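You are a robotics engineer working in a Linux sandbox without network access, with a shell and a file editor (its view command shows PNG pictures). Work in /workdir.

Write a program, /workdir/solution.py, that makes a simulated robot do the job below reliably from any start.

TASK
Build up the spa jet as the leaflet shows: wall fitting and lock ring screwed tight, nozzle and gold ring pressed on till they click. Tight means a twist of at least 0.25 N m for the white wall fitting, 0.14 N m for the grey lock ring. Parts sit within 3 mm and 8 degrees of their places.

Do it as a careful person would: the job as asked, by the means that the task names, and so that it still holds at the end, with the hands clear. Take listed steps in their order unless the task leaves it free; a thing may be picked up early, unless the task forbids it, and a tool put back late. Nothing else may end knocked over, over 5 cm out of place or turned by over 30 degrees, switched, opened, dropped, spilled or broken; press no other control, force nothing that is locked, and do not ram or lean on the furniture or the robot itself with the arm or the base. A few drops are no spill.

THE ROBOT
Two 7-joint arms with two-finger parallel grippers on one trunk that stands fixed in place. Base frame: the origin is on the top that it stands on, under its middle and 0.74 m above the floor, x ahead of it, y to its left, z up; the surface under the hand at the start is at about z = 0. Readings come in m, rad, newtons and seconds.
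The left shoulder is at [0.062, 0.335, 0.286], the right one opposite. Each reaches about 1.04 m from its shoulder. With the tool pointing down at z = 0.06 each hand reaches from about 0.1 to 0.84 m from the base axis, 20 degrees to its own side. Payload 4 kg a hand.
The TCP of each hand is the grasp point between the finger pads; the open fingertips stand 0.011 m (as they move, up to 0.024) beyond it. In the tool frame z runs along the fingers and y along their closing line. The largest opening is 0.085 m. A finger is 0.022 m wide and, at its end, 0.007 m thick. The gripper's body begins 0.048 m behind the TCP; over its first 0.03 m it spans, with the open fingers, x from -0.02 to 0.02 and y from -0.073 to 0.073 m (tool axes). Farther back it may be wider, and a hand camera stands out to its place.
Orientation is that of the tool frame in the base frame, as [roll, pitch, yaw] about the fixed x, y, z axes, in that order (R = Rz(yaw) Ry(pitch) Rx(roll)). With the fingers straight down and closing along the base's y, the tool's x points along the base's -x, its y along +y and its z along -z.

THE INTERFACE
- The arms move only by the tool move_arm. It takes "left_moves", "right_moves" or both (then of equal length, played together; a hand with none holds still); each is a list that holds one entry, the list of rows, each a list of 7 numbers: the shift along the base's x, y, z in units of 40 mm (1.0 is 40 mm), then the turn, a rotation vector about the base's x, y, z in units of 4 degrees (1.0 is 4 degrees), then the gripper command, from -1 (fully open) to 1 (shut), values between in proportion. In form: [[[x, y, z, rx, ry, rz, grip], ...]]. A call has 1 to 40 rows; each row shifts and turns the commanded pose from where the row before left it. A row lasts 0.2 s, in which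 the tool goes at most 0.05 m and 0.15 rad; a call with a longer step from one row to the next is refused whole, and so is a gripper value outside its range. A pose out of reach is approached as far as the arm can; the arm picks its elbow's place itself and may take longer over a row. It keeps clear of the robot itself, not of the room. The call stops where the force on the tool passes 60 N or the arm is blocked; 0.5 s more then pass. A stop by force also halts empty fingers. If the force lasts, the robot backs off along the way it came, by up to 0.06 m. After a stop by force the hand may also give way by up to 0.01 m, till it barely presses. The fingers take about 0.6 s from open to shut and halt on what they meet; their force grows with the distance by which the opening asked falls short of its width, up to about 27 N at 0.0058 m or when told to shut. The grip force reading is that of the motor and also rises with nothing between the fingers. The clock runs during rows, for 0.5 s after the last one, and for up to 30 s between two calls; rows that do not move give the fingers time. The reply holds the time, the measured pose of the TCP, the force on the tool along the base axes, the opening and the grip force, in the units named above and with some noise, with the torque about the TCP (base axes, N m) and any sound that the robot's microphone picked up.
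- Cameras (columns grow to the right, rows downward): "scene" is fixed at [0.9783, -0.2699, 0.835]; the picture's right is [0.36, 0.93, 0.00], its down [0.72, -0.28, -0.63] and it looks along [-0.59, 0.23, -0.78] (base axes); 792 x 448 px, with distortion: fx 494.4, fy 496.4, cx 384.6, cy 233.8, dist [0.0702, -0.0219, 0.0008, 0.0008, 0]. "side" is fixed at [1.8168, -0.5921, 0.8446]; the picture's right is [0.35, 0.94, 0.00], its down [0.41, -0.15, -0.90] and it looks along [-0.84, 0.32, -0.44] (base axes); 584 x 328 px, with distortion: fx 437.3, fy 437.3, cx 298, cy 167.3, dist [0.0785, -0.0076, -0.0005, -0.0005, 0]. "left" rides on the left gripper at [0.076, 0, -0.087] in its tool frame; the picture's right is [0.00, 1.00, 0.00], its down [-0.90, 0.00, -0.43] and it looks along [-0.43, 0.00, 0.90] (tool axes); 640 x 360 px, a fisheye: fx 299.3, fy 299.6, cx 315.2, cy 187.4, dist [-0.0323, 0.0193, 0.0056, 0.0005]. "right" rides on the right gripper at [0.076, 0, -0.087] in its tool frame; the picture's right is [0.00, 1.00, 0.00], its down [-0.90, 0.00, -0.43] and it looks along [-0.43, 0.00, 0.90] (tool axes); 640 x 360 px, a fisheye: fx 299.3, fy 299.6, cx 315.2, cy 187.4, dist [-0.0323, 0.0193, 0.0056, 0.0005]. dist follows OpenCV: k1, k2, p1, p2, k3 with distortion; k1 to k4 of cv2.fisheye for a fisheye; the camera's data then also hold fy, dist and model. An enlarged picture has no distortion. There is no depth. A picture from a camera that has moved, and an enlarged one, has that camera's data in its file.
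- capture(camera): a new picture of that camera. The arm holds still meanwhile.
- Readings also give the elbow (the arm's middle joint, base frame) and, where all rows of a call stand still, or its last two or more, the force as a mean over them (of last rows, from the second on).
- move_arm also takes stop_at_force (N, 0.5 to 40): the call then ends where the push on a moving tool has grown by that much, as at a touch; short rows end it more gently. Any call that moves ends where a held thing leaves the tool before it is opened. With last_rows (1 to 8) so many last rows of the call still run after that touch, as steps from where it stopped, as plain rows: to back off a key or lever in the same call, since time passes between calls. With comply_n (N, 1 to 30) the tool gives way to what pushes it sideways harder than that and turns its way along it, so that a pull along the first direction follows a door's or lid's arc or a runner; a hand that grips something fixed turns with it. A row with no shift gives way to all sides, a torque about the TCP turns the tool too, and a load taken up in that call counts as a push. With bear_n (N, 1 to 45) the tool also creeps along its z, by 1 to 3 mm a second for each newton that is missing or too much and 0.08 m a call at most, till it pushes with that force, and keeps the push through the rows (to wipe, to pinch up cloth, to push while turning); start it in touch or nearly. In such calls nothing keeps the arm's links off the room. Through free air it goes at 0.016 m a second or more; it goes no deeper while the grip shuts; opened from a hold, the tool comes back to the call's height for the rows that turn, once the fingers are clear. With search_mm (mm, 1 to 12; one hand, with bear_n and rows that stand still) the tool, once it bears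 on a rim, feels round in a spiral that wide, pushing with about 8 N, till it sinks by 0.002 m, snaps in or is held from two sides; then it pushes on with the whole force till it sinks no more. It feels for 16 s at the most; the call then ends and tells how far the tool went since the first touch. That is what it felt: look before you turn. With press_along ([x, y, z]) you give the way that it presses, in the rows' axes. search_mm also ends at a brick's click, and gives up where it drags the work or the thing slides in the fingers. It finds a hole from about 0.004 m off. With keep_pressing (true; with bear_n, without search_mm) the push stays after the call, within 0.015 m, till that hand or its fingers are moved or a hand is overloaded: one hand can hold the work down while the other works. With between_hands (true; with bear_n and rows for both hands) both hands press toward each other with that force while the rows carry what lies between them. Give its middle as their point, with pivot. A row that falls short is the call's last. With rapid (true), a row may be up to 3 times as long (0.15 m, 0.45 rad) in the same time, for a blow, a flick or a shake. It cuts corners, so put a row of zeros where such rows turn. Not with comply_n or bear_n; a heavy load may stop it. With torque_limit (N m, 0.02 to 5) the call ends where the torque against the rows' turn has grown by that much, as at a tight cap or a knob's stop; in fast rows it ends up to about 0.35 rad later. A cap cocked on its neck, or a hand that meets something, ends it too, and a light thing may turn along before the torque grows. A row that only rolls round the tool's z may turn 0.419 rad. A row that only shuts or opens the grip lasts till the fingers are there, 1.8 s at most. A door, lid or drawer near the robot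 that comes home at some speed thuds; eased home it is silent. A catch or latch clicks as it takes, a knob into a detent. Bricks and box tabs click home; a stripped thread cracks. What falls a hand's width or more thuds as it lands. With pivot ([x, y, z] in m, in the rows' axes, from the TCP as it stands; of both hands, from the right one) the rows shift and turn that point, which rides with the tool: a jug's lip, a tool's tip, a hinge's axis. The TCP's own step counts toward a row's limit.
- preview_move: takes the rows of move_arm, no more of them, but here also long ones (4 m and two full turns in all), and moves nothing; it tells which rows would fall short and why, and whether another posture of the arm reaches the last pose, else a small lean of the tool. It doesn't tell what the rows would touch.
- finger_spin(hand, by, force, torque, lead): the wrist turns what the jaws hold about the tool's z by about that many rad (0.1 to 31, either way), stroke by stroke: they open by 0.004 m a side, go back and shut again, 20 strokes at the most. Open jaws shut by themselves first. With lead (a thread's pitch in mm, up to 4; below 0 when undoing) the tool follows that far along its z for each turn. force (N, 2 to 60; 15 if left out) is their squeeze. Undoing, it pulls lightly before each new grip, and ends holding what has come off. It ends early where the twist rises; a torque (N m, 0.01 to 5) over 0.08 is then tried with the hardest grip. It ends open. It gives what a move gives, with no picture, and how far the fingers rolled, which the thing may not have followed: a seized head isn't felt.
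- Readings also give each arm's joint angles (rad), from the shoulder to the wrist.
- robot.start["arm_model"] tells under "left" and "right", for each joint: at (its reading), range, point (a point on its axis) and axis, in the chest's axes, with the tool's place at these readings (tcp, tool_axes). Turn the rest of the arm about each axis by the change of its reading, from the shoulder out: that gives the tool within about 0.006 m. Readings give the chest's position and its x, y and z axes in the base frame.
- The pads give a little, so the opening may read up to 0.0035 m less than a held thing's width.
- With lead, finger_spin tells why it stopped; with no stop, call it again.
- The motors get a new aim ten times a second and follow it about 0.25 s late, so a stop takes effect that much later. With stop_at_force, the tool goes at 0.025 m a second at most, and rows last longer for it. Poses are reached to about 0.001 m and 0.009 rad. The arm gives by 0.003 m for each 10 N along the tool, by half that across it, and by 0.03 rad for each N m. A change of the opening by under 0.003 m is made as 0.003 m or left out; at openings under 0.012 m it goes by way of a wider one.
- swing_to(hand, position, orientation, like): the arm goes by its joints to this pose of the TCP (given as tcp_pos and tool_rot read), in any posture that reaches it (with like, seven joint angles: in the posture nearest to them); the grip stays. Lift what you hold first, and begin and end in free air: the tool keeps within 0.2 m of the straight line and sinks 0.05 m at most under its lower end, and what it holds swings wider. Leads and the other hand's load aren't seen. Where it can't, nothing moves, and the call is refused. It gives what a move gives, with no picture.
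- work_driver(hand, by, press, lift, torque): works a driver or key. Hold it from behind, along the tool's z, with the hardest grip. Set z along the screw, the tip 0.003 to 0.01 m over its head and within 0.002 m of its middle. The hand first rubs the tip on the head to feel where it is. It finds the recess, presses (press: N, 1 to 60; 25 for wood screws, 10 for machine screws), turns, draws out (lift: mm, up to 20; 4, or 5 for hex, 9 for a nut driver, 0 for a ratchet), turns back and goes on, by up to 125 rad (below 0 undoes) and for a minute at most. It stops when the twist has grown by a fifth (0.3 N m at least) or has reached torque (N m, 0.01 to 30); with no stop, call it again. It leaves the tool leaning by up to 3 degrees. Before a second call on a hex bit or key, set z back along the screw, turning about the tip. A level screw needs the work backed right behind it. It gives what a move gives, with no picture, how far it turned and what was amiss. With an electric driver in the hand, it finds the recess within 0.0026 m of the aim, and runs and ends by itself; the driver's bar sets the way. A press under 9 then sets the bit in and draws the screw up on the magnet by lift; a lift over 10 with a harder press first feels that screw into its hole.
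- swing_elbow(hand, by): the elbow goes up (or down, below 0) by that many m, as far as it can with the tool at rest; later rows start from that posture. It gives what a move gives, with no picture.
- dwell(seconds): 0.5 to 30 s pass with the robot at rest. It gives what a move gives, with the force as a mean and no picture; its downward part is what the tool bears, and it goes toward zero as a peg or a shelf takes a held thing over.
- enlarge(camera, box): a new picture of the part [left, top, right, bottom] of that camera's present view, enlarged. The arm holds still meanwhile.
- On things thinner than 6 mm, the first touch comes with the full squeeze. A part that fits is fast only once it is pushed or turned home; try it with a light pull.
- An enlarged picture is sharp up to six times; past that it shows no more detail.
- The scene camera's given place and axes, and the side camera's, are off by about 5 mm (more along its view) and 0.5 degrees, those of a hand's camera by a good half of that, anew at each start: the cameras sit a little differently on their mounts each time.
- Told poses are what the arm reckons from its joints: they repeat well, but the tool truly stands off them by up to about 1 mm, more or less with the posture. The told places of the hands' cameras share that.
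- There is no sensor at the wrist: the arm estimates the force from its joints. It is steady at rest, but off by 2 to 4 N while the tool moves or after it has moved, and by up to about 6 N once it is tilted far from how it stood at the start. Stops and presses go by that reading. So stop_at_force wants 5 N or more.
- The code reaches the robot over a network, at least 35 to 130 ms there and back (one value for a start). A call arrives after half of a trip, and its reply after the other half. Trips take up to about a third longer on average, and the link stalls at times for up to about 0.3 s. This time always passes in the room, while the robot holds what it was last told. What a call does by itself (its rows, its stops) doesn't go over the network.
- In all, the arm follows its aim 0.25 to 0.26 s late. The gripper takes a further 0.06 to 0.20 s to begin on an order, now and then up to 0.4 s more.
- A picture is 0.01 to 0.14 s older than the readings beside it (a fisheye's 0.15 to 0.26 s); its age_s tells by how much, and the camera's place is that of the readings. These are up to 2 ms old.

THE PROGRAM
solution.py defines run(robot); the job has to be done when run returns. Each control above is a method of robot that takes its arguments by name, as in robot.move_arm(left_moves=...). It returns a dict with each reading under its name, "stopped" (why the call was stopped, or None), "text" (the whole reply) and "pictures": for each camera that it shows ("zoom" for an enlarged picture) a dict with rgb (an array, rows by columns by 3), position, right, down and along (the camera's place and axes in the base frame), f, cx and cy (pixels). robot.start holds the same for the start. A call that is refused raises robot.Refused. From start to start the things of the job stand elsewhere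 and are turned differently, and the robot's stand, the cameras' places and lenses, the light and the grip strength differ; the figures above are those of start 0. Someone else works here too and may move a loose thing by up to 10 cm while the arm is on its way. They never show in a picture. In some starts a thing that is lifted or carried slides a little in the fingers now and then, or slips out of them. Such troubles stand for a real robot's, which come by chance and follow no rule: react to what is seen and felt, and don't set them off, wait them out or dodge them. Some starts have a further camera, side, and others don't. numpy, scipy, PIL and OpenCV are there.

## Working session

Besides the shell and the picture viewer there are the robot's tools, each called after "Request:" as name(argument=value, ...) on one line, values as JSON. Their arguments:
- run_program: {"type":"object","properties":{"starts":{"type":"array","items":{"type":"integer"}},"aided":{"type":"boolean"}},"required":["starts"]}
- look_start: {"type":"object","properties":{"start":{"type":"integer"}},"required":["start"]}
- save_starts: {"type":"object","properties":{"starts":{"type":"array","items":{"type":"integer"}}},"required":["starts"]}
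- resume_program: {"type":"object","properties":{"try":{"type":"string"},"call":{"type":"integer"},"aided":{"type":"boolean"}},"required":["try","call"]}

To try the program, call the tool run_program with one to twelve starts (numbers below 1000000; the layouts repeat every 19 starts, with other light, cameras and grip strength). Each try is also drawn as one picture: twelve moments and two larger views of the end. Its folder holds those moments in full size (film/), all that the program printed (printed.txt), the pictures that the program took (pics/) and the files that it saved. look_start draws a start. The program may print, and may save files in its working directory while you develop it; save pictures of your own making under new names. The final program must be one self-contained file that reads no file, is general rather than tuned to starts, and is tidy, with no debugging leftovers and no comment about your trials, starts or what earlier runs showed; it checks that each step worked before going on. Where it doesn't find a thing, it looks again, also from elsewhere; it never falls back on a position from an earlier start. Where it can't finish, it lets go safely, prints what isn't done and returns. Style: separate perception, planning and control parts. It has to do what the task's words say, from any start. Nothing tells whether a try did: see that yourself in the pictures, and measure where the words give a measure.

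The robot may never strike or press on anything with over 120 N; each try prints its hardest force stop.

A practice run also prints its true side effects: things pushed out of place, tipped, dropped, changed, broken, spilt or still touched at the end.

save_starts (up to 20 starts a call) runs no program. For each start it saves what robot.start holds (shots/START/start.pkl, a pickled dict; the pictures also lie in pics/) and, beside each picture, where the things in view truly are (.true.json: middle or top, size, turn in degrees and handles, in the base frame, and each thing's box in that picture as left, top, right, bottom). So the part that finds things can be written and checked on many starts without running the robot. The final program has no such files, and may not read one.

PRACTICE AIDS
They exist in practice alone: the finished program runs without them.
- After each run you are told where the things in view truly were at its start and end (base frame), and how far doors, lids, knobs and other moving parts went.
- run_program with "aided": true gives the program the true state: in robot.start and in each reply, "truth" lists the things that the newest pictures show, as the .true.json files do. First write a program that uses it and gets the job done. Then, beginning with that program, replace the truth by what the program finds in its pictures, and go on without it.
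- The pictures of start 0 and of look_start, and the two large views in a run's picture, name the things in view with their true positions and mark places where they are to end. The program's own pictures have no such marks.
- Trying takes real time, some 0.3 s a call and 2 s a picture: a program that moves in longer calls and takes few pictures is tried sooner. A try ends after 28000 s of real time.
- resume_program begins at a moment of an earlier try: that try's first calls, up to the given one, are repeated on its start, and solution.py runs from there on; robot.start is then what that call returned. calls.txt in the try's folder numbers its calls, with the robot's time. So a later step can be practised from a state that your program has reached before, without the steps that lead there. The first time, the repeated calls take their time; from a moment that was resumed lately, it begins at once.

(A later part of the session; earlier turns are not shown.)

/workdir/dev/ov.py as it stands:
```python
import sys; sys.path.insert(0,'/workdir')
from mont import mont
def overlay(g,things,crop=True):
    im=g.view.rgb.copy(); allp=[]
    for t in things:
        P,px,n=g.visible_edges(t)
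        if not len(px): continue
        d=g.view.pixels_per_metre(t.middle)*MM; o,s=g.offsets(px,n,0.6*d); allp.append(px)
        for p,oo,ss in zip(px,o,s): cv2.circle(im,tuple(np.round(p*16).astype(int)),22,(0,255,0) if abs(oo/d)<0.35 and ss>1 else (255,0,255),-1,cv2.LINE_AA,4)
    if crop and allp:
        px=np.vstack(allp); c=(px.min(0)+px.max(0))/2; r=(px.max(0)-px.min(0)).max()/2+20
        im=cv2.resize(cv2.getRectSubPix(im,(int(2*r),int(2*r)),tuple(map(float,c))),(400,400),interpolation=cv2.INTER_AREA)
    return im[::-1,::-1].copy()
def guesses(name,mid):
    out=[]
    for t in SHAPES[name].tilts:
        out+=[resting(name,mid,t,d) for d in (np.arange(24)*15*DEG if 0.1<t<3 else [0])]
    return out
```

```bash
cd /workdir && cat src/c_perception.py | sed -n 300,520p
```

```text
    hide_cylinder(views, scene.body, 0.032, scene.stack_top)
    for thing in scene.things.values():
        if thing.name != name:
            hide_cylinder(views, thing.middle, thing.spread + 0.004, thing.top)
    anywhere = find_part(views, name, starts)
    for support in {"gasket": ("board", "block"), "fitting": ("board",), "lock": ("board",)}.get(name, scene.supports):
        if support in scene.supports:
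            hide_box(views, *scene.supports[support], 0.006)
    found = find_part(views, name, starts)
    return found + [place for place in anywhere if all(np.linalg.norm(place - other) > 0.02 for other in found)]


def around(point, reach, step=0.003):
    offsets = np.arange(-reach, reach + step / 2, step)
    return lattice(point[0] + offsets, point[1] + offsets, [0.0])


def note_sighting(views, scene, name, place):
    scene.things[name] = resting(name, place)
    scene.things[name].doubt = 0.016 if name == "nozzle" else 0.008
    if name == "gasket":
        scene.rest = find_rest(views, scene.things[name])
        scene.things[name].foot[2] = 0.0 if scene.rest is None else REST[2]


def follow_moved_parts(view, scene, leave_out):
    """Notes anew the parts whose places the view shows as bare table."""
    for name, thing in list(scene.things.items()):
        if name != leave_out and share_showing([view], thing.middle + ring(0.6 * thing.shape.radius, 0, 12), [TABLE]) > 0.85:
            for place in sight([view], scene, name, around(thing.middle, 0.12, 0.004))[:1]:
                note_sighting([view], scene, name, place)


# ---- Measuring things by their edges -------------------------------------------------

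@dataclass
class Jaws:
    """The gripper as it stood for a picture."""
    tcp: np.ndarray
    axes: np.ndarray
    opening: float

    def fingers(self):
        """Points around each finger."""
        points = lattice([-0.015, 0, 0.015], self.opening / 2 + np.array([-0.004, 0.017]),
                         fingertip_reach(self.opening) + np.array([0.004, -0.02, -0.045]))
        return [self.tcp + (points * [1, side, 1]) @ self.axes.T for side in (-1, 1)]

    def contains(self, points):
        x, y, z = np.moveaxis(np.abs((points - self.tcp) @ self.axes + [0, 0, 1]) - [0, self.opening / 2, 1], -1, 0)
        back = fingertip_reach(self.opening) - z
        finger = (x < 0.012) & (y > -0.0005) & (y < np.where(back < 0.005, 0.008, 0.016)) & (back > -0.001)
        return finger | ((x < 0.021) & (y < 0.04) & (back > 0.032) & (y > 0.028 - back))


class Gauge:
    """Measures turned parts in an enlarged picture by laying their edges on the picture's."""

    def __init__(self, view, jaws=None, others=()):
        self.view, self.jaws, self.others = view, jaws, list(others)
        self.image = cv2.GaussianBlur(np.sqrt(view.rgb.astype(np.float32)) * 22, (0, 0), 1.3)
        self.maps = None

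    def visible_edges(self, thing):
        """Points of a thing's edges that the picture shows, their pixels, and the edges' normals in the picture."""
        axes, eye = thing.axes, self.view.eye
        points, directions = thing.shape.edges((eye - thing.foot) @ axes)
        if thing.name == "eyeball" and thing.bottom < 0.005:
            mirrored = thing.shape.mirror_edges((eye - thing.foot) @ axes, UP @ axes)
            points, directions = map(np.vstack, zip((points, directions), mirrored))
        points, directions = thing.foot + points @ axes.T, directions @ axes.T / np.linalg.norm(directions, axis=1)[:, None]
        rays = (eye - points) / np.linalg.norm(eye - points, axis=1)[:, None]
        pixels = self.view.project(points)
        seen = self.view.shows(pixels, border=6)
        near, far = np.arange(0.6, 60, 0.7) * MM, np.arange(1, 100, 1.6) * MM
        for solid, steps in [(thing, near)] + [(other, far) for other in self.others]:
            probes = ((points[seen] - solid.foot) @ solid.axes)[:, None] + steps[:, None] * (rays[seen] @ solid.axes)[:, None]
            seen[seen] = ~solid.shape.contains(probes).any(1)
        if self.jaws is not None:
            seen[seen] = ~self.jaws.contains(points[seen, None] + (1.4 * far[:, None] - far[0]) * rays[seen, None]).any(1)
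        along = self.view.project(points[seen] + 1e-5 * directions[seen]) - pixels[seen]
        return points[seen], pixels[seen], along[:, ::-1] * [1, -1] / np.maximum(np.linalg.norm(along, axis=1), 1e-9)[:, None]

    def edge_maps(self, scale):
        """For eight directions, how clearly an edge runs that way at each pixel of a smaller copy."""
        small = cv2.GaussianBlur(cv2.resize(self.image, None, fx=scale, fy=scale, interpolation=cv2.INTER_AREA), (0, 0), 0.6)
        across, down = cv2.Sobel(small, -1, 1, 0) / 8, cv2.Sobel(small, -1, 0, 1) / 8
        slopes = np.array([np.linalg.norm(math.cos(angle) * across + math.sin(angle) * down, axis=2)
                           for angle in np.arange(8) * math.pi / 8])
        clear = np.maximum(slopes - 1.5 * np.roll(slopes, 4, 0), 0)
        return [cv2.GaussianBlur(cv2.dilate(layer / (layer + 3), np.ones((2, 2))), (0, 0), 0.8) for layer in clear]

    def slide(self, thing, reach):
        """Shifts a thing in the level plane, by up to about the reach, to where its edges show best."""
        density = self.view.pixels_per_metre(thing.middle)
        if self.maps is None:
            scale = min(1.0, 1 / (0.5 * MM * density))
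            self.maps = scale, [np.pad(layer, 100) for layer in self.edge_maps(scale)]
        scale, maps = self.maps
        _, pixels, normals = self.visible_edges(thing)
        if len(pixels) < 20:
            return thing, 0.0
        span = min(100, math.ceil(reach * density * scale))
        bins = np.round(np.arctan2(normals[:, 1], normals[:, 0]) * 8 / math.pi).astype(int) % 8
        corners = np.round((pixels + 0.5) * scale).astype(int) + 100 - span
        total = sum(maps[index][row:row + 2 * span + 1, column:column + 2 * span + 1]
                    for index, (column, row) in zip(bins, corners)) / len(bins)
        shift = (np.array(np.unravel_index(total.argmax(), total.shape))[::-1] - span) / scale
        moves = self.view.project(thing.middle + MM * np.eye(3)[:2]) - self.view.project(thing.middle)
        return thing.shifted(MM * np.append(np.linalg.solve(moves.T, shift), 0)), total.max()

    def offsets(self, pixels, normals, reach):
        """How far along each normal the picture's nearest clear edge lies, and how strong it is."""
        steps = np.arange(-math.ceil(reach) - 2, math.ceil(reach) + 3)
        probes = np.float32(pixels[:, None] + steps[:, None] * normals[:, None])
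        values = cv2.remap(self.image, probes[..., 0], probes[..., 1], cv2.INTER_LINEAR, borderMode=cv2.BORDER_REPLICATE)
        slopes = np.linalg.norm(values[:, 2:] - values[:, :-2], axis=2) / 2
        before, here, after = slopes[:, :-2], slopes[:, 1:-1], slopes[:, 2:]
        peaks = np.where((here >= before) & (here > after), here, 0)
        best = np.arange(len(pixels)), (peaks / (peaks + 2) * np.exp(-0.5 * (steps[2:-2] / reach) ** 2)).argmax(1)
        between = (after - before)[best] / 2 / np.maximum((2 * here - before - after)[best], 1e-6)
        return steps[2:-2][best[1]] + np.clip(between, -0.5, 0.5), peaks[best]

    def settle(self, guess, freedoms, reaches=(1.6, 1.0, 0.6, 0.4, 0.4)):
        """Fits a thing's edges to the picture's. Gives the thing and the share of its edges that are found.

        Each freedom is a shift and a turn about the thing's middle, as large as the guess may be off.
        """
        thing, amounts, freedoms = guess, np.zeros(len(freedoms)), np.array(freedoms, float)
        density = self.view.pixels_per_metre(guess.middle) * MM
        for reach in reaches:
            points, pixels, normals = self.visible_edges(thing)
            if len(points) < 20:
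                return guess, 0.0
            offsets, strengths = self.offsets(pixels, normals, reach * density)
            offsets, trust = offsets / density, strengths ** 2 / (strengths ** 2 + 1)
            moves = freedoms[:, None, :3] + np.cross(freedoms[:, None, 3:], points - thing.middle)
            slopes = (((self.view.project(points + 0.01 * moves) - pixels) * normals).sum(2) / (0.01 * density)).T
            step = np.zeros(len(freedoms))
            for _ in range(4):
                weights = trust / (1 + ((offsets - slopes @ step) / (0.4 * reach)) ** 2) * 4000 / len(points)
                step = np.linalg.solve((slopes.T * weights) @ slopes + np.eye(len(step)), (slopes.T * weights) @ offsets - amounts)
            amounts += step
            shift, rotation = np.split(amounts @ freedoms, 2)
            thing = guess.turned(rotation, guess.middle).shifted(shift)
        return thing, float(np.mean(trust * (np.abs(offsets - slopes @ step) < 0.35)))

    def choose(self, guesses, freedoms, handicaps=0.0):
        """The best fit that any of the guesses leads to without sliding, and the share of its edges that are found."""
        fits = [self.settle(guess, freedoms, (1.0, 0.6, 0.4, 0.4)) for guess in guesses]
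        return fits[np.argmax(np.array([quality for _, quality in fits]) - handicaps)]

    def measure(self, guesses, reach, freedoms_of, finalists=3):
        """The best fit that any of the guesses leads to, and the share of its edges that are found."""
        slid = sorted((self.slide(guess, reach) for guess in guesses), key=lambda entry: -entry[1])
        fits = []
        for thing, _ in slid[:finalists]:
            thing, _ = self.slide(thing, 3 * MM)
            fits.append(self.settle(thing, freedoms_of(thing)))
        return max(fits, key=lambda fit: fit[1])


def freedoms(axes=np.eye(3), shifts=(0, 0, 0), turns=(0, 0, 0)):
    """Shifts (mm) along the columns of the axes and turns (degrees) about them."""
    rows = [[*(size * MM * axis), 0, 0, 0] for size, axis in zip(shifts, axes.T) if size]
    return rows + [[0, 0, 0, *(size * DEG * axis)] for size, axis in zip(turns, axes.T) if size]


def resting_freedoms(thing):
    if abs(thing.tilt - thing.resting_tilt) > 12 * DEG:
        return askew_freedoms(thing)
    if abs(thing.axis[2]) > 0.999:
        return freedoms(shifts=(5, 5, 0.3))
    level = heading(thing.direction)
    return freedoms(np.column_stack([level, np.cross(UP, level), UP]), (5, 5, 0.3), (0, 2, 10))


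def askew_freedoms(thing):
    return freedoms(shifts=(5, 5, 3)) + freedoms(thing.axes, turns=(8, 8, 0))


def held_freedoms(name, tool, across, along, tip):
    """How a part may move in the jaws: in the plane of the pads, and the gasket, held by its wall, also out of it."""
    by_wall = name == "gasket"
    return freedoms(tool, (across, across if by_wall else 0.2, along), (tip if by_wall else 0.5, tip, 0))


def resting_guesses(name, place, level):
    """A part at a place in each of the ways that it can rest."""
    return [resting(name, place, tilt, direction, level) for tilt in SHAPES[name].tilts
            for direction in (np.arange(60) * 6 * DEG if math.sin(tilt) > 0.1 else [0.0])]


def askew_guesses(name, point, eye):
    """A part with any tilt, at several heights along the line from a point to the eye."""
    guesses = []
    for tilt in np.arange(10, 90 if name == "gasket" else 180, 16) * DEG:
        for direction in np.linspace(0, 2 * math.pi, math.ceil(22 * math.sin(tilt)) + 2, endpoint=False):
            for level in (0.0, 0.012, 0.026, 0.042):
                thing = resting(name, point, tilt, direction, level)
                guesses.append(thing.shifted((eye - point) * [1, 1, 0] * (thing.middle[2] - point[2]) / (eye[2] - point[2])))
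    return guesses


def fit_mount(sightings):
    """A hand camera's mount error and the body's place, from (picture, where the flange seems to be) pairs."""
    def errors(values):
        mount, flange = values[:6], np.array([*values[6:], FLANGE_HEIGHT])
        rows = [mount[:3] / 0.004, mount[3:] / (0.4 * DEG)]
        for picture, seeming in sightings:
            told, corrected = View(picture), View(picture, mount)
            miss = (seeming - told.eye) @ told.axes - (flange - corrected.eye) @ corrected.axes
            rows.append(miss / [0.0002, 0.0002, 0.0005])
        return np.concatenate(rows)
    fit = least_squares(errors, [*np.zeros(6), *np.mean([seeming[:2] for _, seeming in sightings], axis=0)], x_scale=MM)
    return fit.x[:6], fit.x[6:]
```

```bash
cd /workdir && for f in dev/hook.py dev/e11.py dev/rep.sh dev/show.py dev/tumble.py dev/ed.py dev/res.py dev/base.py; do echo "#### $f"; cat $f; done
```

```text
#### dev/hook.py


# ---- dev hook: logging only
import pickle,time,traceback,functools
_L=open('log.txt','w'); _S=dict(t=0,truth={},n=0,calls=0,depth=0); _PICS=[]
_N={'black gasket':'gasket','red ball seat':'seat','silver eyeball':'eyeball','blue nozzle':'nozzle','white wall fitting':'fitting','grey lock ring':'lock','gold face ring':'gold'}
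def _log(*a): print(f"{_S['t']:6.1f} #{_S['calls']}",*a,file=_L,flush=True)
def _mm(v): return '['+' '.join(f'{x*1e3:.1f}' for x in v)+']'
def _th(t):
    if t is None: return 'None'
    T=_S['truth'].get(t.name); s=f"{t.name} foot{_mm(t.foot)} tilt{t.tilt/DEG:.1f}"
    return s+(f" err{_mm(t.middle-T['centre'])} ttilt{T['tilt']}" if T else '')
class _R:
    def __init__(s,r): s._r=r; s.start=r.start; s.Refused=r.Refused
    def __getattr__(s,k):
        f=getattr(s._r,k)
        def g(**a):
            r=f(**a); _S['calls']+=1; _S['t']=r.get('time_s',_S['t'])
            if k in('capture','enlarge'): _S['truth']={_N.get(t['name']):t for t in r.get('truth',[])}
            ex={x:v for x,v in r.items() if not x.startswith(('left_','right_','chest')) and x not in('text','truth','pictures','time_s','stopped','arm_model','taken') and 'joints allow' not in x and not x.startswith(('hardest','stops so')) and not x.startswith('stopped') and k not in('capture','enlarge')}
            opt={x:round(v,2) for x,v in a.items() if x in('bear_n','search_mm','torque','by') or x=='stop_at_force' and v>10}
            if ex or opt or (r.get('stopped') and 'changed by as much' not in r['stopped']):
                h='left' if 'left_moves' in a or a.get('hand')=='left' else 'right'
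                _log('    ',k,opt,'p',_mm(r[h+'_tcp_pos']),'F',r.get(h+'_contact_force'),'w',r[h+'_gripper_width'],('touch' if 'changed by as much' in (r.get('stopped') or '') else r.get('stopped') or '')[:140],ex)
            return r
        return g
def _wrap(cls,name,after=None,before=None):
    f=getattr(cls,name)
    @functools.wraps(f)
    def g(self,*a,**k):
        if before: _log(name,before(self,*a,**k))
        try: r=f(self,*a,**k)
        except Trouble as e:
            if not hasattr(e,'seen'): e.seen=1; _log('  !!',name,type(e).__name__,e)
            raise
        if after: _log(' ',name,after(self,r,*a,**k))
        return r
    setattr(cls,name,g)
def _keep(g,r,tag):
    import os
    os.makedirs('g',exist_ok=True)
    if not hasattr(g,'_id'): _S['n']+=1; g._id=_S['n']; cv2.imwrite(f"g/{g._id}.jpg",g.view.rgb[...,::-1],[1,95])
    v=g.view; _PICS.append(dict(id=g._id,t=_S['t'],eye=v.eye,axes=v.axes,focal=v.focal,centre=v.centre,jaws=(g.jaws.tcp,g.jaws.axes,g.jaws.opening),others=[(o.name,o.foot,o.axis) for o in g.others],thing=(r[0].name,r[0].foot,r[0].axis),q=r[1],tag=tag)); return f"g{g._id}/{len(_PICS)-1}"
_in=[0]
_m0=Gauge.measure; _s0=Gauge.settle
def _measure(self,*a,**k):
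    _in[0]+=1; r=_m0(self,*a,**k); _in[0]-=1; tag=_keep(self,r,'m')
    if r[0].name!='body' or r[1]<0.7: _log('   measure',tag,_th(r[0]),f'q{r[1]:.2f}')
    return r
def _settle(self,*a,**k):
    r=_s0(self,*a,**k)
    if not _in[0]:
        import sys; c=sys._getframe(1).f_code.co_name
        tag=_keep(self,r,'s')
        if c!='<genexpr>': _log('   settle',tag,_th(r[0]),f'q{r[1]:.2f}','moved',_mm(r[0].foot-a[0].foot))
    return r
_c0=Gauge.choose
def _choose(self,*a,**k):
    _in[0]+=1; r=_c0(self,*a,**k); _in[0]-=1; tag=_keep(self,r,'c')
    _log(f'   choose{len(a[0])}',tag,_th(r[0]),f'q{r[1]:.2f}','moved',_mm(r[0].foot-a[0][0].foot))
    return r
Gauge.measure=_measure; Gauge.choose=_choose
_wrap(Finder,'survey',lambda s,r:f"body{np.round(s.scene.body,3)} "+' '.join(n+_mm(t.middle[:2]) for n,t in s.scene.things.items()))
_wrap(Finder,'overview',lambda s,r:len(r))
_wrap(Finder,'calibrate',lambda s,r,a:f"{a.hand} {_mm(a.mount)} {_mm(a.body_axis)}")
_wrap(Finder,'hover',lambda s,r,p,d,y:f"{r.hand} {_mm(p[:2])} {d} yaw{r.pose[3]/DEG:.0f} lean{r.pose[4]/DEG:.0f}")
_wrap(Finder,'locate'); _wrap(Bench,'park'); _wrap(Arm,'move'); _wrap(Handler,'confirm')
_wrap(Handler,'pick',lambda s,r,t:f"{r[0].hand} yaw{r[1].pose[3]/DEG:.0f} lean{r[1].pose[4]/DEG:.0f} w{r[0].opening*1e3:.1f} held{_mm(r[0].held.foot)} lean_up{upright_lean(r[0].held)/DEG:.1f}")
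_wrap(Handler,'set_down',lambda s,r,a,t=0:f"{_mm(a.position)} yaw{a.pose[3]/DEG:.0f} lean{a.pose[4]/DEG:.0f}")
_wrap(Arm,'feel_down',lambda s,r,*a,**k:f"touch={r} "+(f"foot{_mm(s.in_base(s.held).foot)}" if s.held else f"tips{(s.position[2]-fingertip_reach(s.opening))*1e3:.1f}"))
_wrap(Builder,'add',None,lambda s,n:'=========== '+n)
_wrap(Builder,'insert',lambda s,r,a:f"axis{_mm(a.body_axis)} q{np.round(a.posture,1)}")
_wrap(Bench,'unwind',lambda s,r,a,p:f"{a.hand} {r} {np.round(a.posture,1)}",lambda s,a,p:f"{a.hand} {np.round(a.posture,1)}")
_b0=Planner.best_route
def _best(self,*a):
    r=_b0(self,*a)
    if r is None and len(a[4])>len(hand_balls(0.05)): _S['n']+=1; pickle.dump((a,{k:v for k,v in vars(self.scene).items() if k not in('things','stack')},[(t.name,t.foot,t.axis,t.doubt) for t in self.scene.things.values()],[(t.name,t.foot) for t in self.scene.stack]),open(f"noroute{_S['n']}.pkl",'wb'))
    return r
Planner.best_route=_best
_wrap(Builder,'look_on_body',lambda s,r,*a,**k:f"{r[0].hand} {_th(r[1])}")
for _n in('centre','press','screw','align'): _wrap(Builder,_n)
_wrap(Handler,'grip'); _wrap(Arm,'check_hold')
_run=run
def run(robot):
    try: _run(_R(robot))
    except Exception: _log('CRASH',traceback.format_exc()[-700:]); print('CRASH')
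    _log('END'); pickle.dump(_PICS,open('fits.pkl','wb'))
#### dev/e11.py


# experiment: turn parts over, photograph, right them again
GOOD_FIT,FAIR_FIT,POOR_FIT=0.45,0.42,0.38
_ug=useful_grasps
def _tip(B,name,next_tilt):
    global useful_grasps
    def ug(thing):
        grasps=[]; swing=thing.tilt-next_tilt
        for direction,sense,offset in lattice(YAWS if math.sin(thing.tilt)<0.14 else [thing.direction],[1,-1],np.array([0,7,-7,14,-14])*DEG):
            grasps+=grasps_across(thing,direction+(sense<0)*math.pi,sense*(offset-swing/2),next_tilt=next_tilt,penalty=5*abs(offset))
        ends=np.array([set_down_pose(in_tool_at(thing,g.pose),np.zeros(3),0,next_tilt) for g in grasps])
        return [g for g,r in zip(grasps,room_above_table(hand_balls(opening_for(name)),ends)) if r>0.001]
    thing=B.finder.locate(name)
    if thing.tilt>next_tilt-10*DEG: return
    useful_grasps=ug
    try: arm,grasp=B.handler.pick(thing)
    finally: useful_grasps=_ug
    B.handler.set_down(arm,grasp.next_tilt)
def _build(B):
    B.finder.read_start_pictures(); B.persist(B.finder.get_bearings)
    k=int(abs(B.scene.body[0])*20+0.5)%2
    for name,chain in ((('fitting',(53,119,180)),('gold',(90,180))) if k else (('seat',(90,180)),('lock',(90,180)),('eyeball',(103,180)))):
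        try:
            for t in chain: _log('######## tip',name,t); B.persist(_tip,B,name,t*DEG)
            _log('######## right',name)
            def back():
                arm=B.handler.fetch(name); B.handler.set_down(arm,0.0)
            B.persist(back)
        except Trouble as e: print('fail',name,e)
Builder.build=_build
TRIES=3
#### dev/rep.sh
#!/bin/bash
# compact report of a run
for d in /workdir/runs/$1_start*; do echo "== $(basename $d) $(tail -1 $d/log.txt)"; grep -E '!!|CRASH|out of reach|stopped in|heard.: .(t|c)' $d/log.txt | cut -c1-${2:-150} | head -${3:-12}; done
#### dev/show.py
"""python3 dev/show.py RUN out.png fit... : overlays of saved fits"""
import sys,pickle,glob
sys.path.insert(0,'/workdir')
exec(''.join(open(f).read() for f in sorted(glob.glob('/workdir/src/[a-z]_*.py'))))
exec(open('/workdir/dev/ov.py').read())
def load_fit(run,i):
    F=pickle.load(open(f'{run}/fits.pkl','rb'))[i]
    rgb=cv2.imread(f"{run}/g/{F['id']}.jpg")[...,::-1].copy()
    v=View(dict(rgb=rgb,position=F['eye'],right=F['axes'][:,0],down=F['axes'][:,1],along=F['axes'][:,2],f=F['focal'][0],fy=F['focal'][1],cx=F['centre'][0],cy=F['centre'][1]))
    return Gauge(v,Jaws(*F['jaws']),[Thing(*o) for o in F['others']]),Thing(*F['thing']),F
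if __name__=='__main__':
    run=glob.glob(f'/workdir/runs/{sys.argv[1]}*')[0]; ims=[];labs=[]
    for a in sys.argv[3:]:
        full=a.endswith('f'); i=int(a.rstrip('f')); g,t,F=load_fit(run,i); im=overlay(g,[t],not full)
        if full: im=cv2.resize(im,None,fx=400/max(im.shape),fy=400/max(im.shape),interpolation=cv2.INTER_AREA)
        ims.append(im); labs.append(f"{i} {t.name} q{F['q']:.2f} t{F['t']}")
    mont(ims,sys.argv[2],min(4,len(ims)),1.0,labs)
#### dev/tumble.py
import re,sys,glob
for run in sorted(glob.glob(f'/workdir/runs/{sys.argv[1]}*')):
    print('==',run); out=[]
    for l in open(run+'/log.txt'):
        m=re.search(r'(measure|choose\d+) g\d+/(\d+) (\w+) .*? tilt([\d.]+) (?:err\[(.*?)\] ttilt(\d+) )?q([\d.]+)',l)
        if m: out.append(f"{m[2]}:{float(m[4]):.0f}/{m[6]}:{m[7][2:]}")
        elif '####' in l or '!!' in l or 'set_down' in l:
            print(' '.join(out), '' if 'set_down' in l else ' '.join(l.split()[2:])); out=[]
    print(' '.join(out))
#### dev/ed.py
def edit(p,*pairs):
    s=open(p).read()
    for a,b in pairs:
        assert s.count(a)==1,(p,s.count(a),a)
        s=s.replace(a,b)
    open(p,'w').write(s)
def between(p,a,b,new):
    s=open(p).read(); i=s.index(a); j=s.index(b,i) if b else len(s); open(p,'w').write(s[:i]+new+s[j:])
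A,B,C,D,E,F=['/workdir/src/'+n for n in ('a_base.py','b_models.py','c_perception.py','d_planning.py','e_control.py','f_job.py')]
#### dev/res.py

def resumed(robot,n):
    import pickle
    np.set_printoptions(precision=2,suppress=True,linewidth=200)
    g=dict(globals()); exec(open('/workdir/dev/fake.py').read(),g); exec(open('/workdir/dev/base.py').read().split("fake.py').read())")[1],g)
    st=g['load_start'](n)
    for k in ('arm_model','pictures','chest position','chest axes'): robot.start[k]=st[k]
    B=Builder(robot); B.scene.table=np.array([[0,-0.4],[1,0.45]]); g['fill_scene'](B.scene,st['truth'])
    return B
def peek(arm,point,tag,name):
    reply={}
    c=arm.call
    def call(*a,**k):
        reply.update(c(*a,**k)); return reply
    arm.call=call; arm.enlarged(np.array(point),0.05); arm.call=c
    print(tag,[(np.round(np.array(t['centre'])*1e3),t['tilt']) for t in reply['truth'] if name in t['name']],np.round(arm.position*1e3,1),arm.opening,arm.read('contact_force'))
#### dev/base.py
import sys,glob,json,pickle,time
sys.path.insert(0,'/workdir')
exec(''.join(open(f).read() for f in sorted(glob.glob('/workdir/src/[a-z]_*.py'))))
exec(open('/workdir/dev/fake.py').read())
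NAMES={'black gasket':'gasket','red ball seat':'seat','silver eyeball':'eyeball','blue nozzle':'nozzle','white wall fitting':'fitting','grey lock ring':'lock','gold face ring':'gold'}
def thing_from(t):
    n=NAMES[t['name']]; c=np.array(t['centre']); y=t['yaw']*DEG; tl=t['tilt']*DEG
    ax=np.array([math.cos(y)*math.sin(tl),math.sin(y)*math.sin(tl),math.cos(tl)])
    return Thing(n,c-ax*SHAPES[n].height/2,ax)
def fill_scene(s,truth):
    T={t['name']:t for t in truth}
    b=T['jet parts block']; a=b['yaw']*DEG
    s.block=np.array([*b['centre'][:2],a+math.pi/2]); s.body=np.array([*(np.array(b['centre'])+0.19*heading(a))[:2],a])
    l=T['spa jet leaflet']; s.leaflet=np.array([*l['centre'][:2],l['yaw']*DEG+math.pi/2])
    s.wall=np.array([*(s.body[:2]+0.466*heading(a+math.pi/2)[:2]),a+math.pi/2])
    g=T.get('gasket rest',T['black gasket']); s.rest=np.array([*g['centre'][:2],g['yaw']*DEG])
    s.things={NAMES[n]:thing_from(t) for n,t in T.items() if n in NAMES}
```

```bash
cd /workdir && sed -n 1,75p runs/036_start6/log.txt | cut -c1-190
```

```text
  28.6 #11   overview 4
  28.6 #11   survey body[ 2.850e-01 -2.000e-03  4.712e+00] seat[375.4 -88.4] nozzle[382.4 -17.9] gold[253.0 -346.5] gasket[291.5 296.0] fitting[393.8 96.3] lock[163.3 -4.8] eyeball[154.4 290
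  48.1 #19   calibrate right [0.1 0.8 -0.1 -2.3 1.9 0.8] [284.1 -0.4 0.0]
  53.7 #20 unwind right [ 1.8 -0.4  0.8  1.7  1.7  1.4 -1.3]
  61.6 #24   unwind right True [-0.1 -0.2 -0.4  1.6  1.1  0.8 -1.2]
  80.0 #32   calibrate left [-0.8 -0.2 0.4 1.6 -2.8 -1.5] [284.7 -0.0 0.0]
  80.0 #32 ######## tip seat 90
  94.2 #34   hover right [375.4 -88.4] 0.075 yaw150 lean-0
  94.2 #36    measure g9/8 seat foot[376.2 -84.6 -0.5] tilt0.0 err[0.2 0.4 -0.5] ttilt0 q0.98
  99.9 #39    measure g10/9 seat foot[375.9 -85.2 -0.2] tilt0.0 err[-0.1 -0.2 -0.2] ttilt0 q0.96
 105.8 #45    measure g11/10 seat foot[375.2 -85.6 -0.1] tilt0.0 err[-0.8 -0.6 -0.1] ttilt0 q0.96
 108.1 #48    measure g12/11 seat foot[373.5 -91.3 -0.1] tilt0.3 err[-1.6 -5.2 -0.1] ttilt0 q0.70
 109.8 #49   pick right yaw135 lean45 w32.0 held[11.5 5.3 24.1] lean_up45.2
 115.8 #51    choose1 g13/12 seat foot[550.9 -301.1 45.5] tilt88.3 err[5.9 -1.1 1.8] ttilt88 q0.53 moved [0.1 -0.4 -0.4]
 115.8 #51    choose42 g13/13 seat foot[550.9 -301.3 45.2] tilt88.3 err[5.9 -1.3 1.5] ttilt88 q0.54 moved [0.1 -0.6 -0.7]
 119.8 #53   feel_down touch=True foot[550.0 -301.2 17.2]
 127.3 #59   set_down [544.4 -334.6 71.6] yaw-90 lean-46
 127.3 #59 ######## tip seat 180
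 131.4 #61   hover right [549.9 -310.2] 0.075 yaw-90 lean0
 131.4 #63    measure g14/14 seat foot[547.4 -301.3 15.5] tilt89.8 err[0.3 -1.3 0.5] ttilt90 q0.97
 135.1 #66    measure g15/15 seat foot[547.4 -301.4 15.1] tilt89.7 err[0.3 -1.4 0.1] ttilt90 q0.96
 139.5 #70    measure g16/16 seat foot[547.2 -301.4 14.9] tilt89.9 err[0.2 -1.4 -0.0] ttilt90 q0.96
 141.8 #73    measure g17/17 seat foot[547.1 -302.8 14.8] tilt89.9 err[0.0 -1.8 -1.2] ttilt90 q0.97
 143.7 #74   pick right yaw-90 lean0 w30.8 held[7.4 -0.5 16.3] lean_up90.2
 145.7 #76    choose1 g18/18 seat foot[550.7 -301.0 45.6] tilt89.8 err[0.7 -1.0 -1.4] ttilt90 q0.97 moved [0.4 0.3 -0.2]
 149.6 #78   feel_down touch=True foot[550.7 -300.5 14.5]
 157.2 #84   set_down [550.5 -309.0 80.1] yaw-90 lean-0
 157.2 #84 ######## right seat
 160.3 #86   hover right [550.6 -309.5] 0.075 yaw-90 lean0
 160.3 #88    measure g19/19 seat foot[550.9 -299.7 15.3] tilt89.7 err[0.8 -0.7 0.4] ttilt90 q0.97
 165.5 #91    measure g20/20 seat foot[550.5 -299.9 14.8] tilt89.9 err[0.5 -0.9 -0.2] ttilt90 q0.91
 171.7 #97    measure g21/21 seat foot[550.4 -299.8 15.0] tilt89.9 err[0.4 -0.8 -0.0] ttilt90 q0.93
 173.6 #100    measure g22/22 seat foot[550.3 -299.8 15.0] tilt90.0 err[0.3 -0.8 0.0] ttilt90 q0.89
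 175.4 #101   pick right yaw-91 lean-59 w30.8 held[3.5 -0.6 27.9] lean_up31.1
 179.4 #103    choose1 g23/23 seat foot[450.1 -286.0 29.0] tilt0.3 err[0.1 -0.9 -0.0] ttilt0 q0.95 moved [0.3 -0.1 -0.5]
 183.2 #105   feel_down touch=True foot[450.1 -284.8 -0.0]
 190.5 #111   set_down [450.4 -267.6 60.2] yaw-90 lean31
 194.2 #113   hover right [450.1 -284.9] 0.075 yaw-90 lean0
 194.2 #115    measure g24/24 seat foot[450.1 -284.6 -0.3] tilt0.0 err[1.1 -0.6 -0.3] ttilt0 q0.99
 197.7 #118    measure g25/25 seat foot[450.4 -285.0 -0.3] tilt0.0 err[1.4 -1.0 -0.3] ttilt0 q0.99
 200.3 #121    measure g26/26 seat foot[450.1 -284.6 -0.3] tilt0.0 err[1.1 -0.6 -0.3] ttilt0 q0.97
 202.3 #124    measure g27/27 seat foot[450.9 -284.7 -0.1] tilt0.5 err[0.8 -0.7 -0.1] ttilt0 q0.97
 204.0 #125   pick right yaw270 lean0 w30.8 held[-0.1 -0.3 35.7] lean_up-0.0
 205.8 #127    choose1 g28/28 seat foot[449.6 -284.9 30.3] tilt0.3 err[0.5 -0.9 -0.7] ttilt0 q0.97 moved [0.3 0.0 -0.1]
 209.3 #129   feel_down touch=True foot[450.2 -284.2 -0.2]
 216.7 #135   set_down [450.2 -284.6 71.0] yaw-90 lean-1
 216.7 #135 ######## tip lock 90
 221.7 #137   hover right [163.3 -4.8] 0.075 yaw180 lean0
 221.7 #139    measure g29/29 lock foot[166.6 -4.4 0.4] tilt0.0 err[0.6 -0.4 0.2] ttilt0 q0.79
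 221.7 #139    measure g29/30 lock foot[167.4 -5.3 0.8] tilt2.1 err[1.1 -0.8 0.6] ttilt0 q0.69
 231.4 #142    measure g30/31 lock foot[163.3 4.5 0.2] tilt0.0 err[-9.7 -56.5 -0.0] ttilt0 q0.23
 231.4 #142   !! confirm Trouble the lock has been moved
 236.6 #144   hover right [166.6 -4.4] 0.075 yaw-180 lean0
 238.8 #146   hover right [168.1 67.1] 0.075 yaw180 lean-0
 238.8 #148    measure g31/32 lock foot[173.7 61.3 -0.4] tilt0.0 err[0.7 0.3 -0.6] ttilt0 q0.80
 244.3 #151    measure g32/33 lock foot[173.0 60.4 -0.9] tilt0.0 err[-0.0 -0.6 -1.1] ttilt0 q0.89
 250.4 #157    measure g33/34 lock foot[172.5 60.3 -0.6] tilt0.0 err[-0.5 -0.7 -0.8] ttilt0 q0.96
 252.9 #160    measure g34/35 lock foot[172.7 59.3 -0.5] tilt0.1 err[-1.4 -0.7 -0.8] ttilt0 q0.92
 254.6 #161   pick right yaw210 lean45 w49.7 held[12.8 0.2 27.5] lean_up45.1
 259.0 #163    choose1 g35/36 lock foot[487.4 346.9 55.1] tilt90.1 err[0.6 0.6 -0.9] ttilt90 q0.82 moved [-0.7 0.1 0.4]
 259.0 #163    choose42 g35/37 lock foot[487.3 346.9 55.2] tilt90.0 err[0.6 0.5 -0.8] ttilt90 q0.84 moved [-0.8 0.1 0.5]
 263.7 #165   feel_down touch=True foot[488.1 348.2 23.7]
 271.0 #171   set_down [456.7 328.6 97.5] yaw-150 lean-45
 271.0 #171 ######## tip lock 180
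 282.1 #173   hover left [475.4 340.7] 0.075 yaw60 lean0
 282.1 #175    measure g36/38 lock foot[487.4 347.3 24.4] tilt90.4 err[-0.3 0.9 0.3] ttilt90 q0.74
 282.1 #175    measure g36/39 lock foot[487.6 347.8 23.0] tilt90.2 err[-0.1 1.3 -1.1] ttilt90 q0.84
 293.9 #178    measure g37/40 lock foot[486.8 346.9 22.7] tilt88.7 err[-0.9 0.6 -1.0] ttilt90 q0.80
 299.5 #183    measure g38/41 lock foot[486.7 346.9 23.2] tilt88.6 err[-1.0 0.5 -0.4] ttilt90 q0.69
 301.8 #186    measure g39/42 lock foot[486.1 346.1 23.1] tilt88.6 err[-0.7 -0.3 -0.5] ttilt90 q0.66
 303.9 #187   pick left yaw-150 lean0 w48.4 held[15.3 0.4 14.4] lean_up88.7
 306.0 #189    choose1 g40/43 lock foot[487.7 347.6 55.5] tilt90.3 err[-1.0 0.1 -0.6] ttilt92 q0.64 moved [0.2 0.2 0.0]
 309.7 #191   feel_down touch=True foot[487.9 347.3 24.0]
 317.7 #197   set_down [474.2 339.5 105.2] yaw-150 lean-1
 317.7 #197 ######## right lock
```

```bash
cd /workdir && python3 dev/show.py 036_start6 v/a.png 8f 9f 10f 11f 12f 13f 60f 61f
```

```text
(no output)
```

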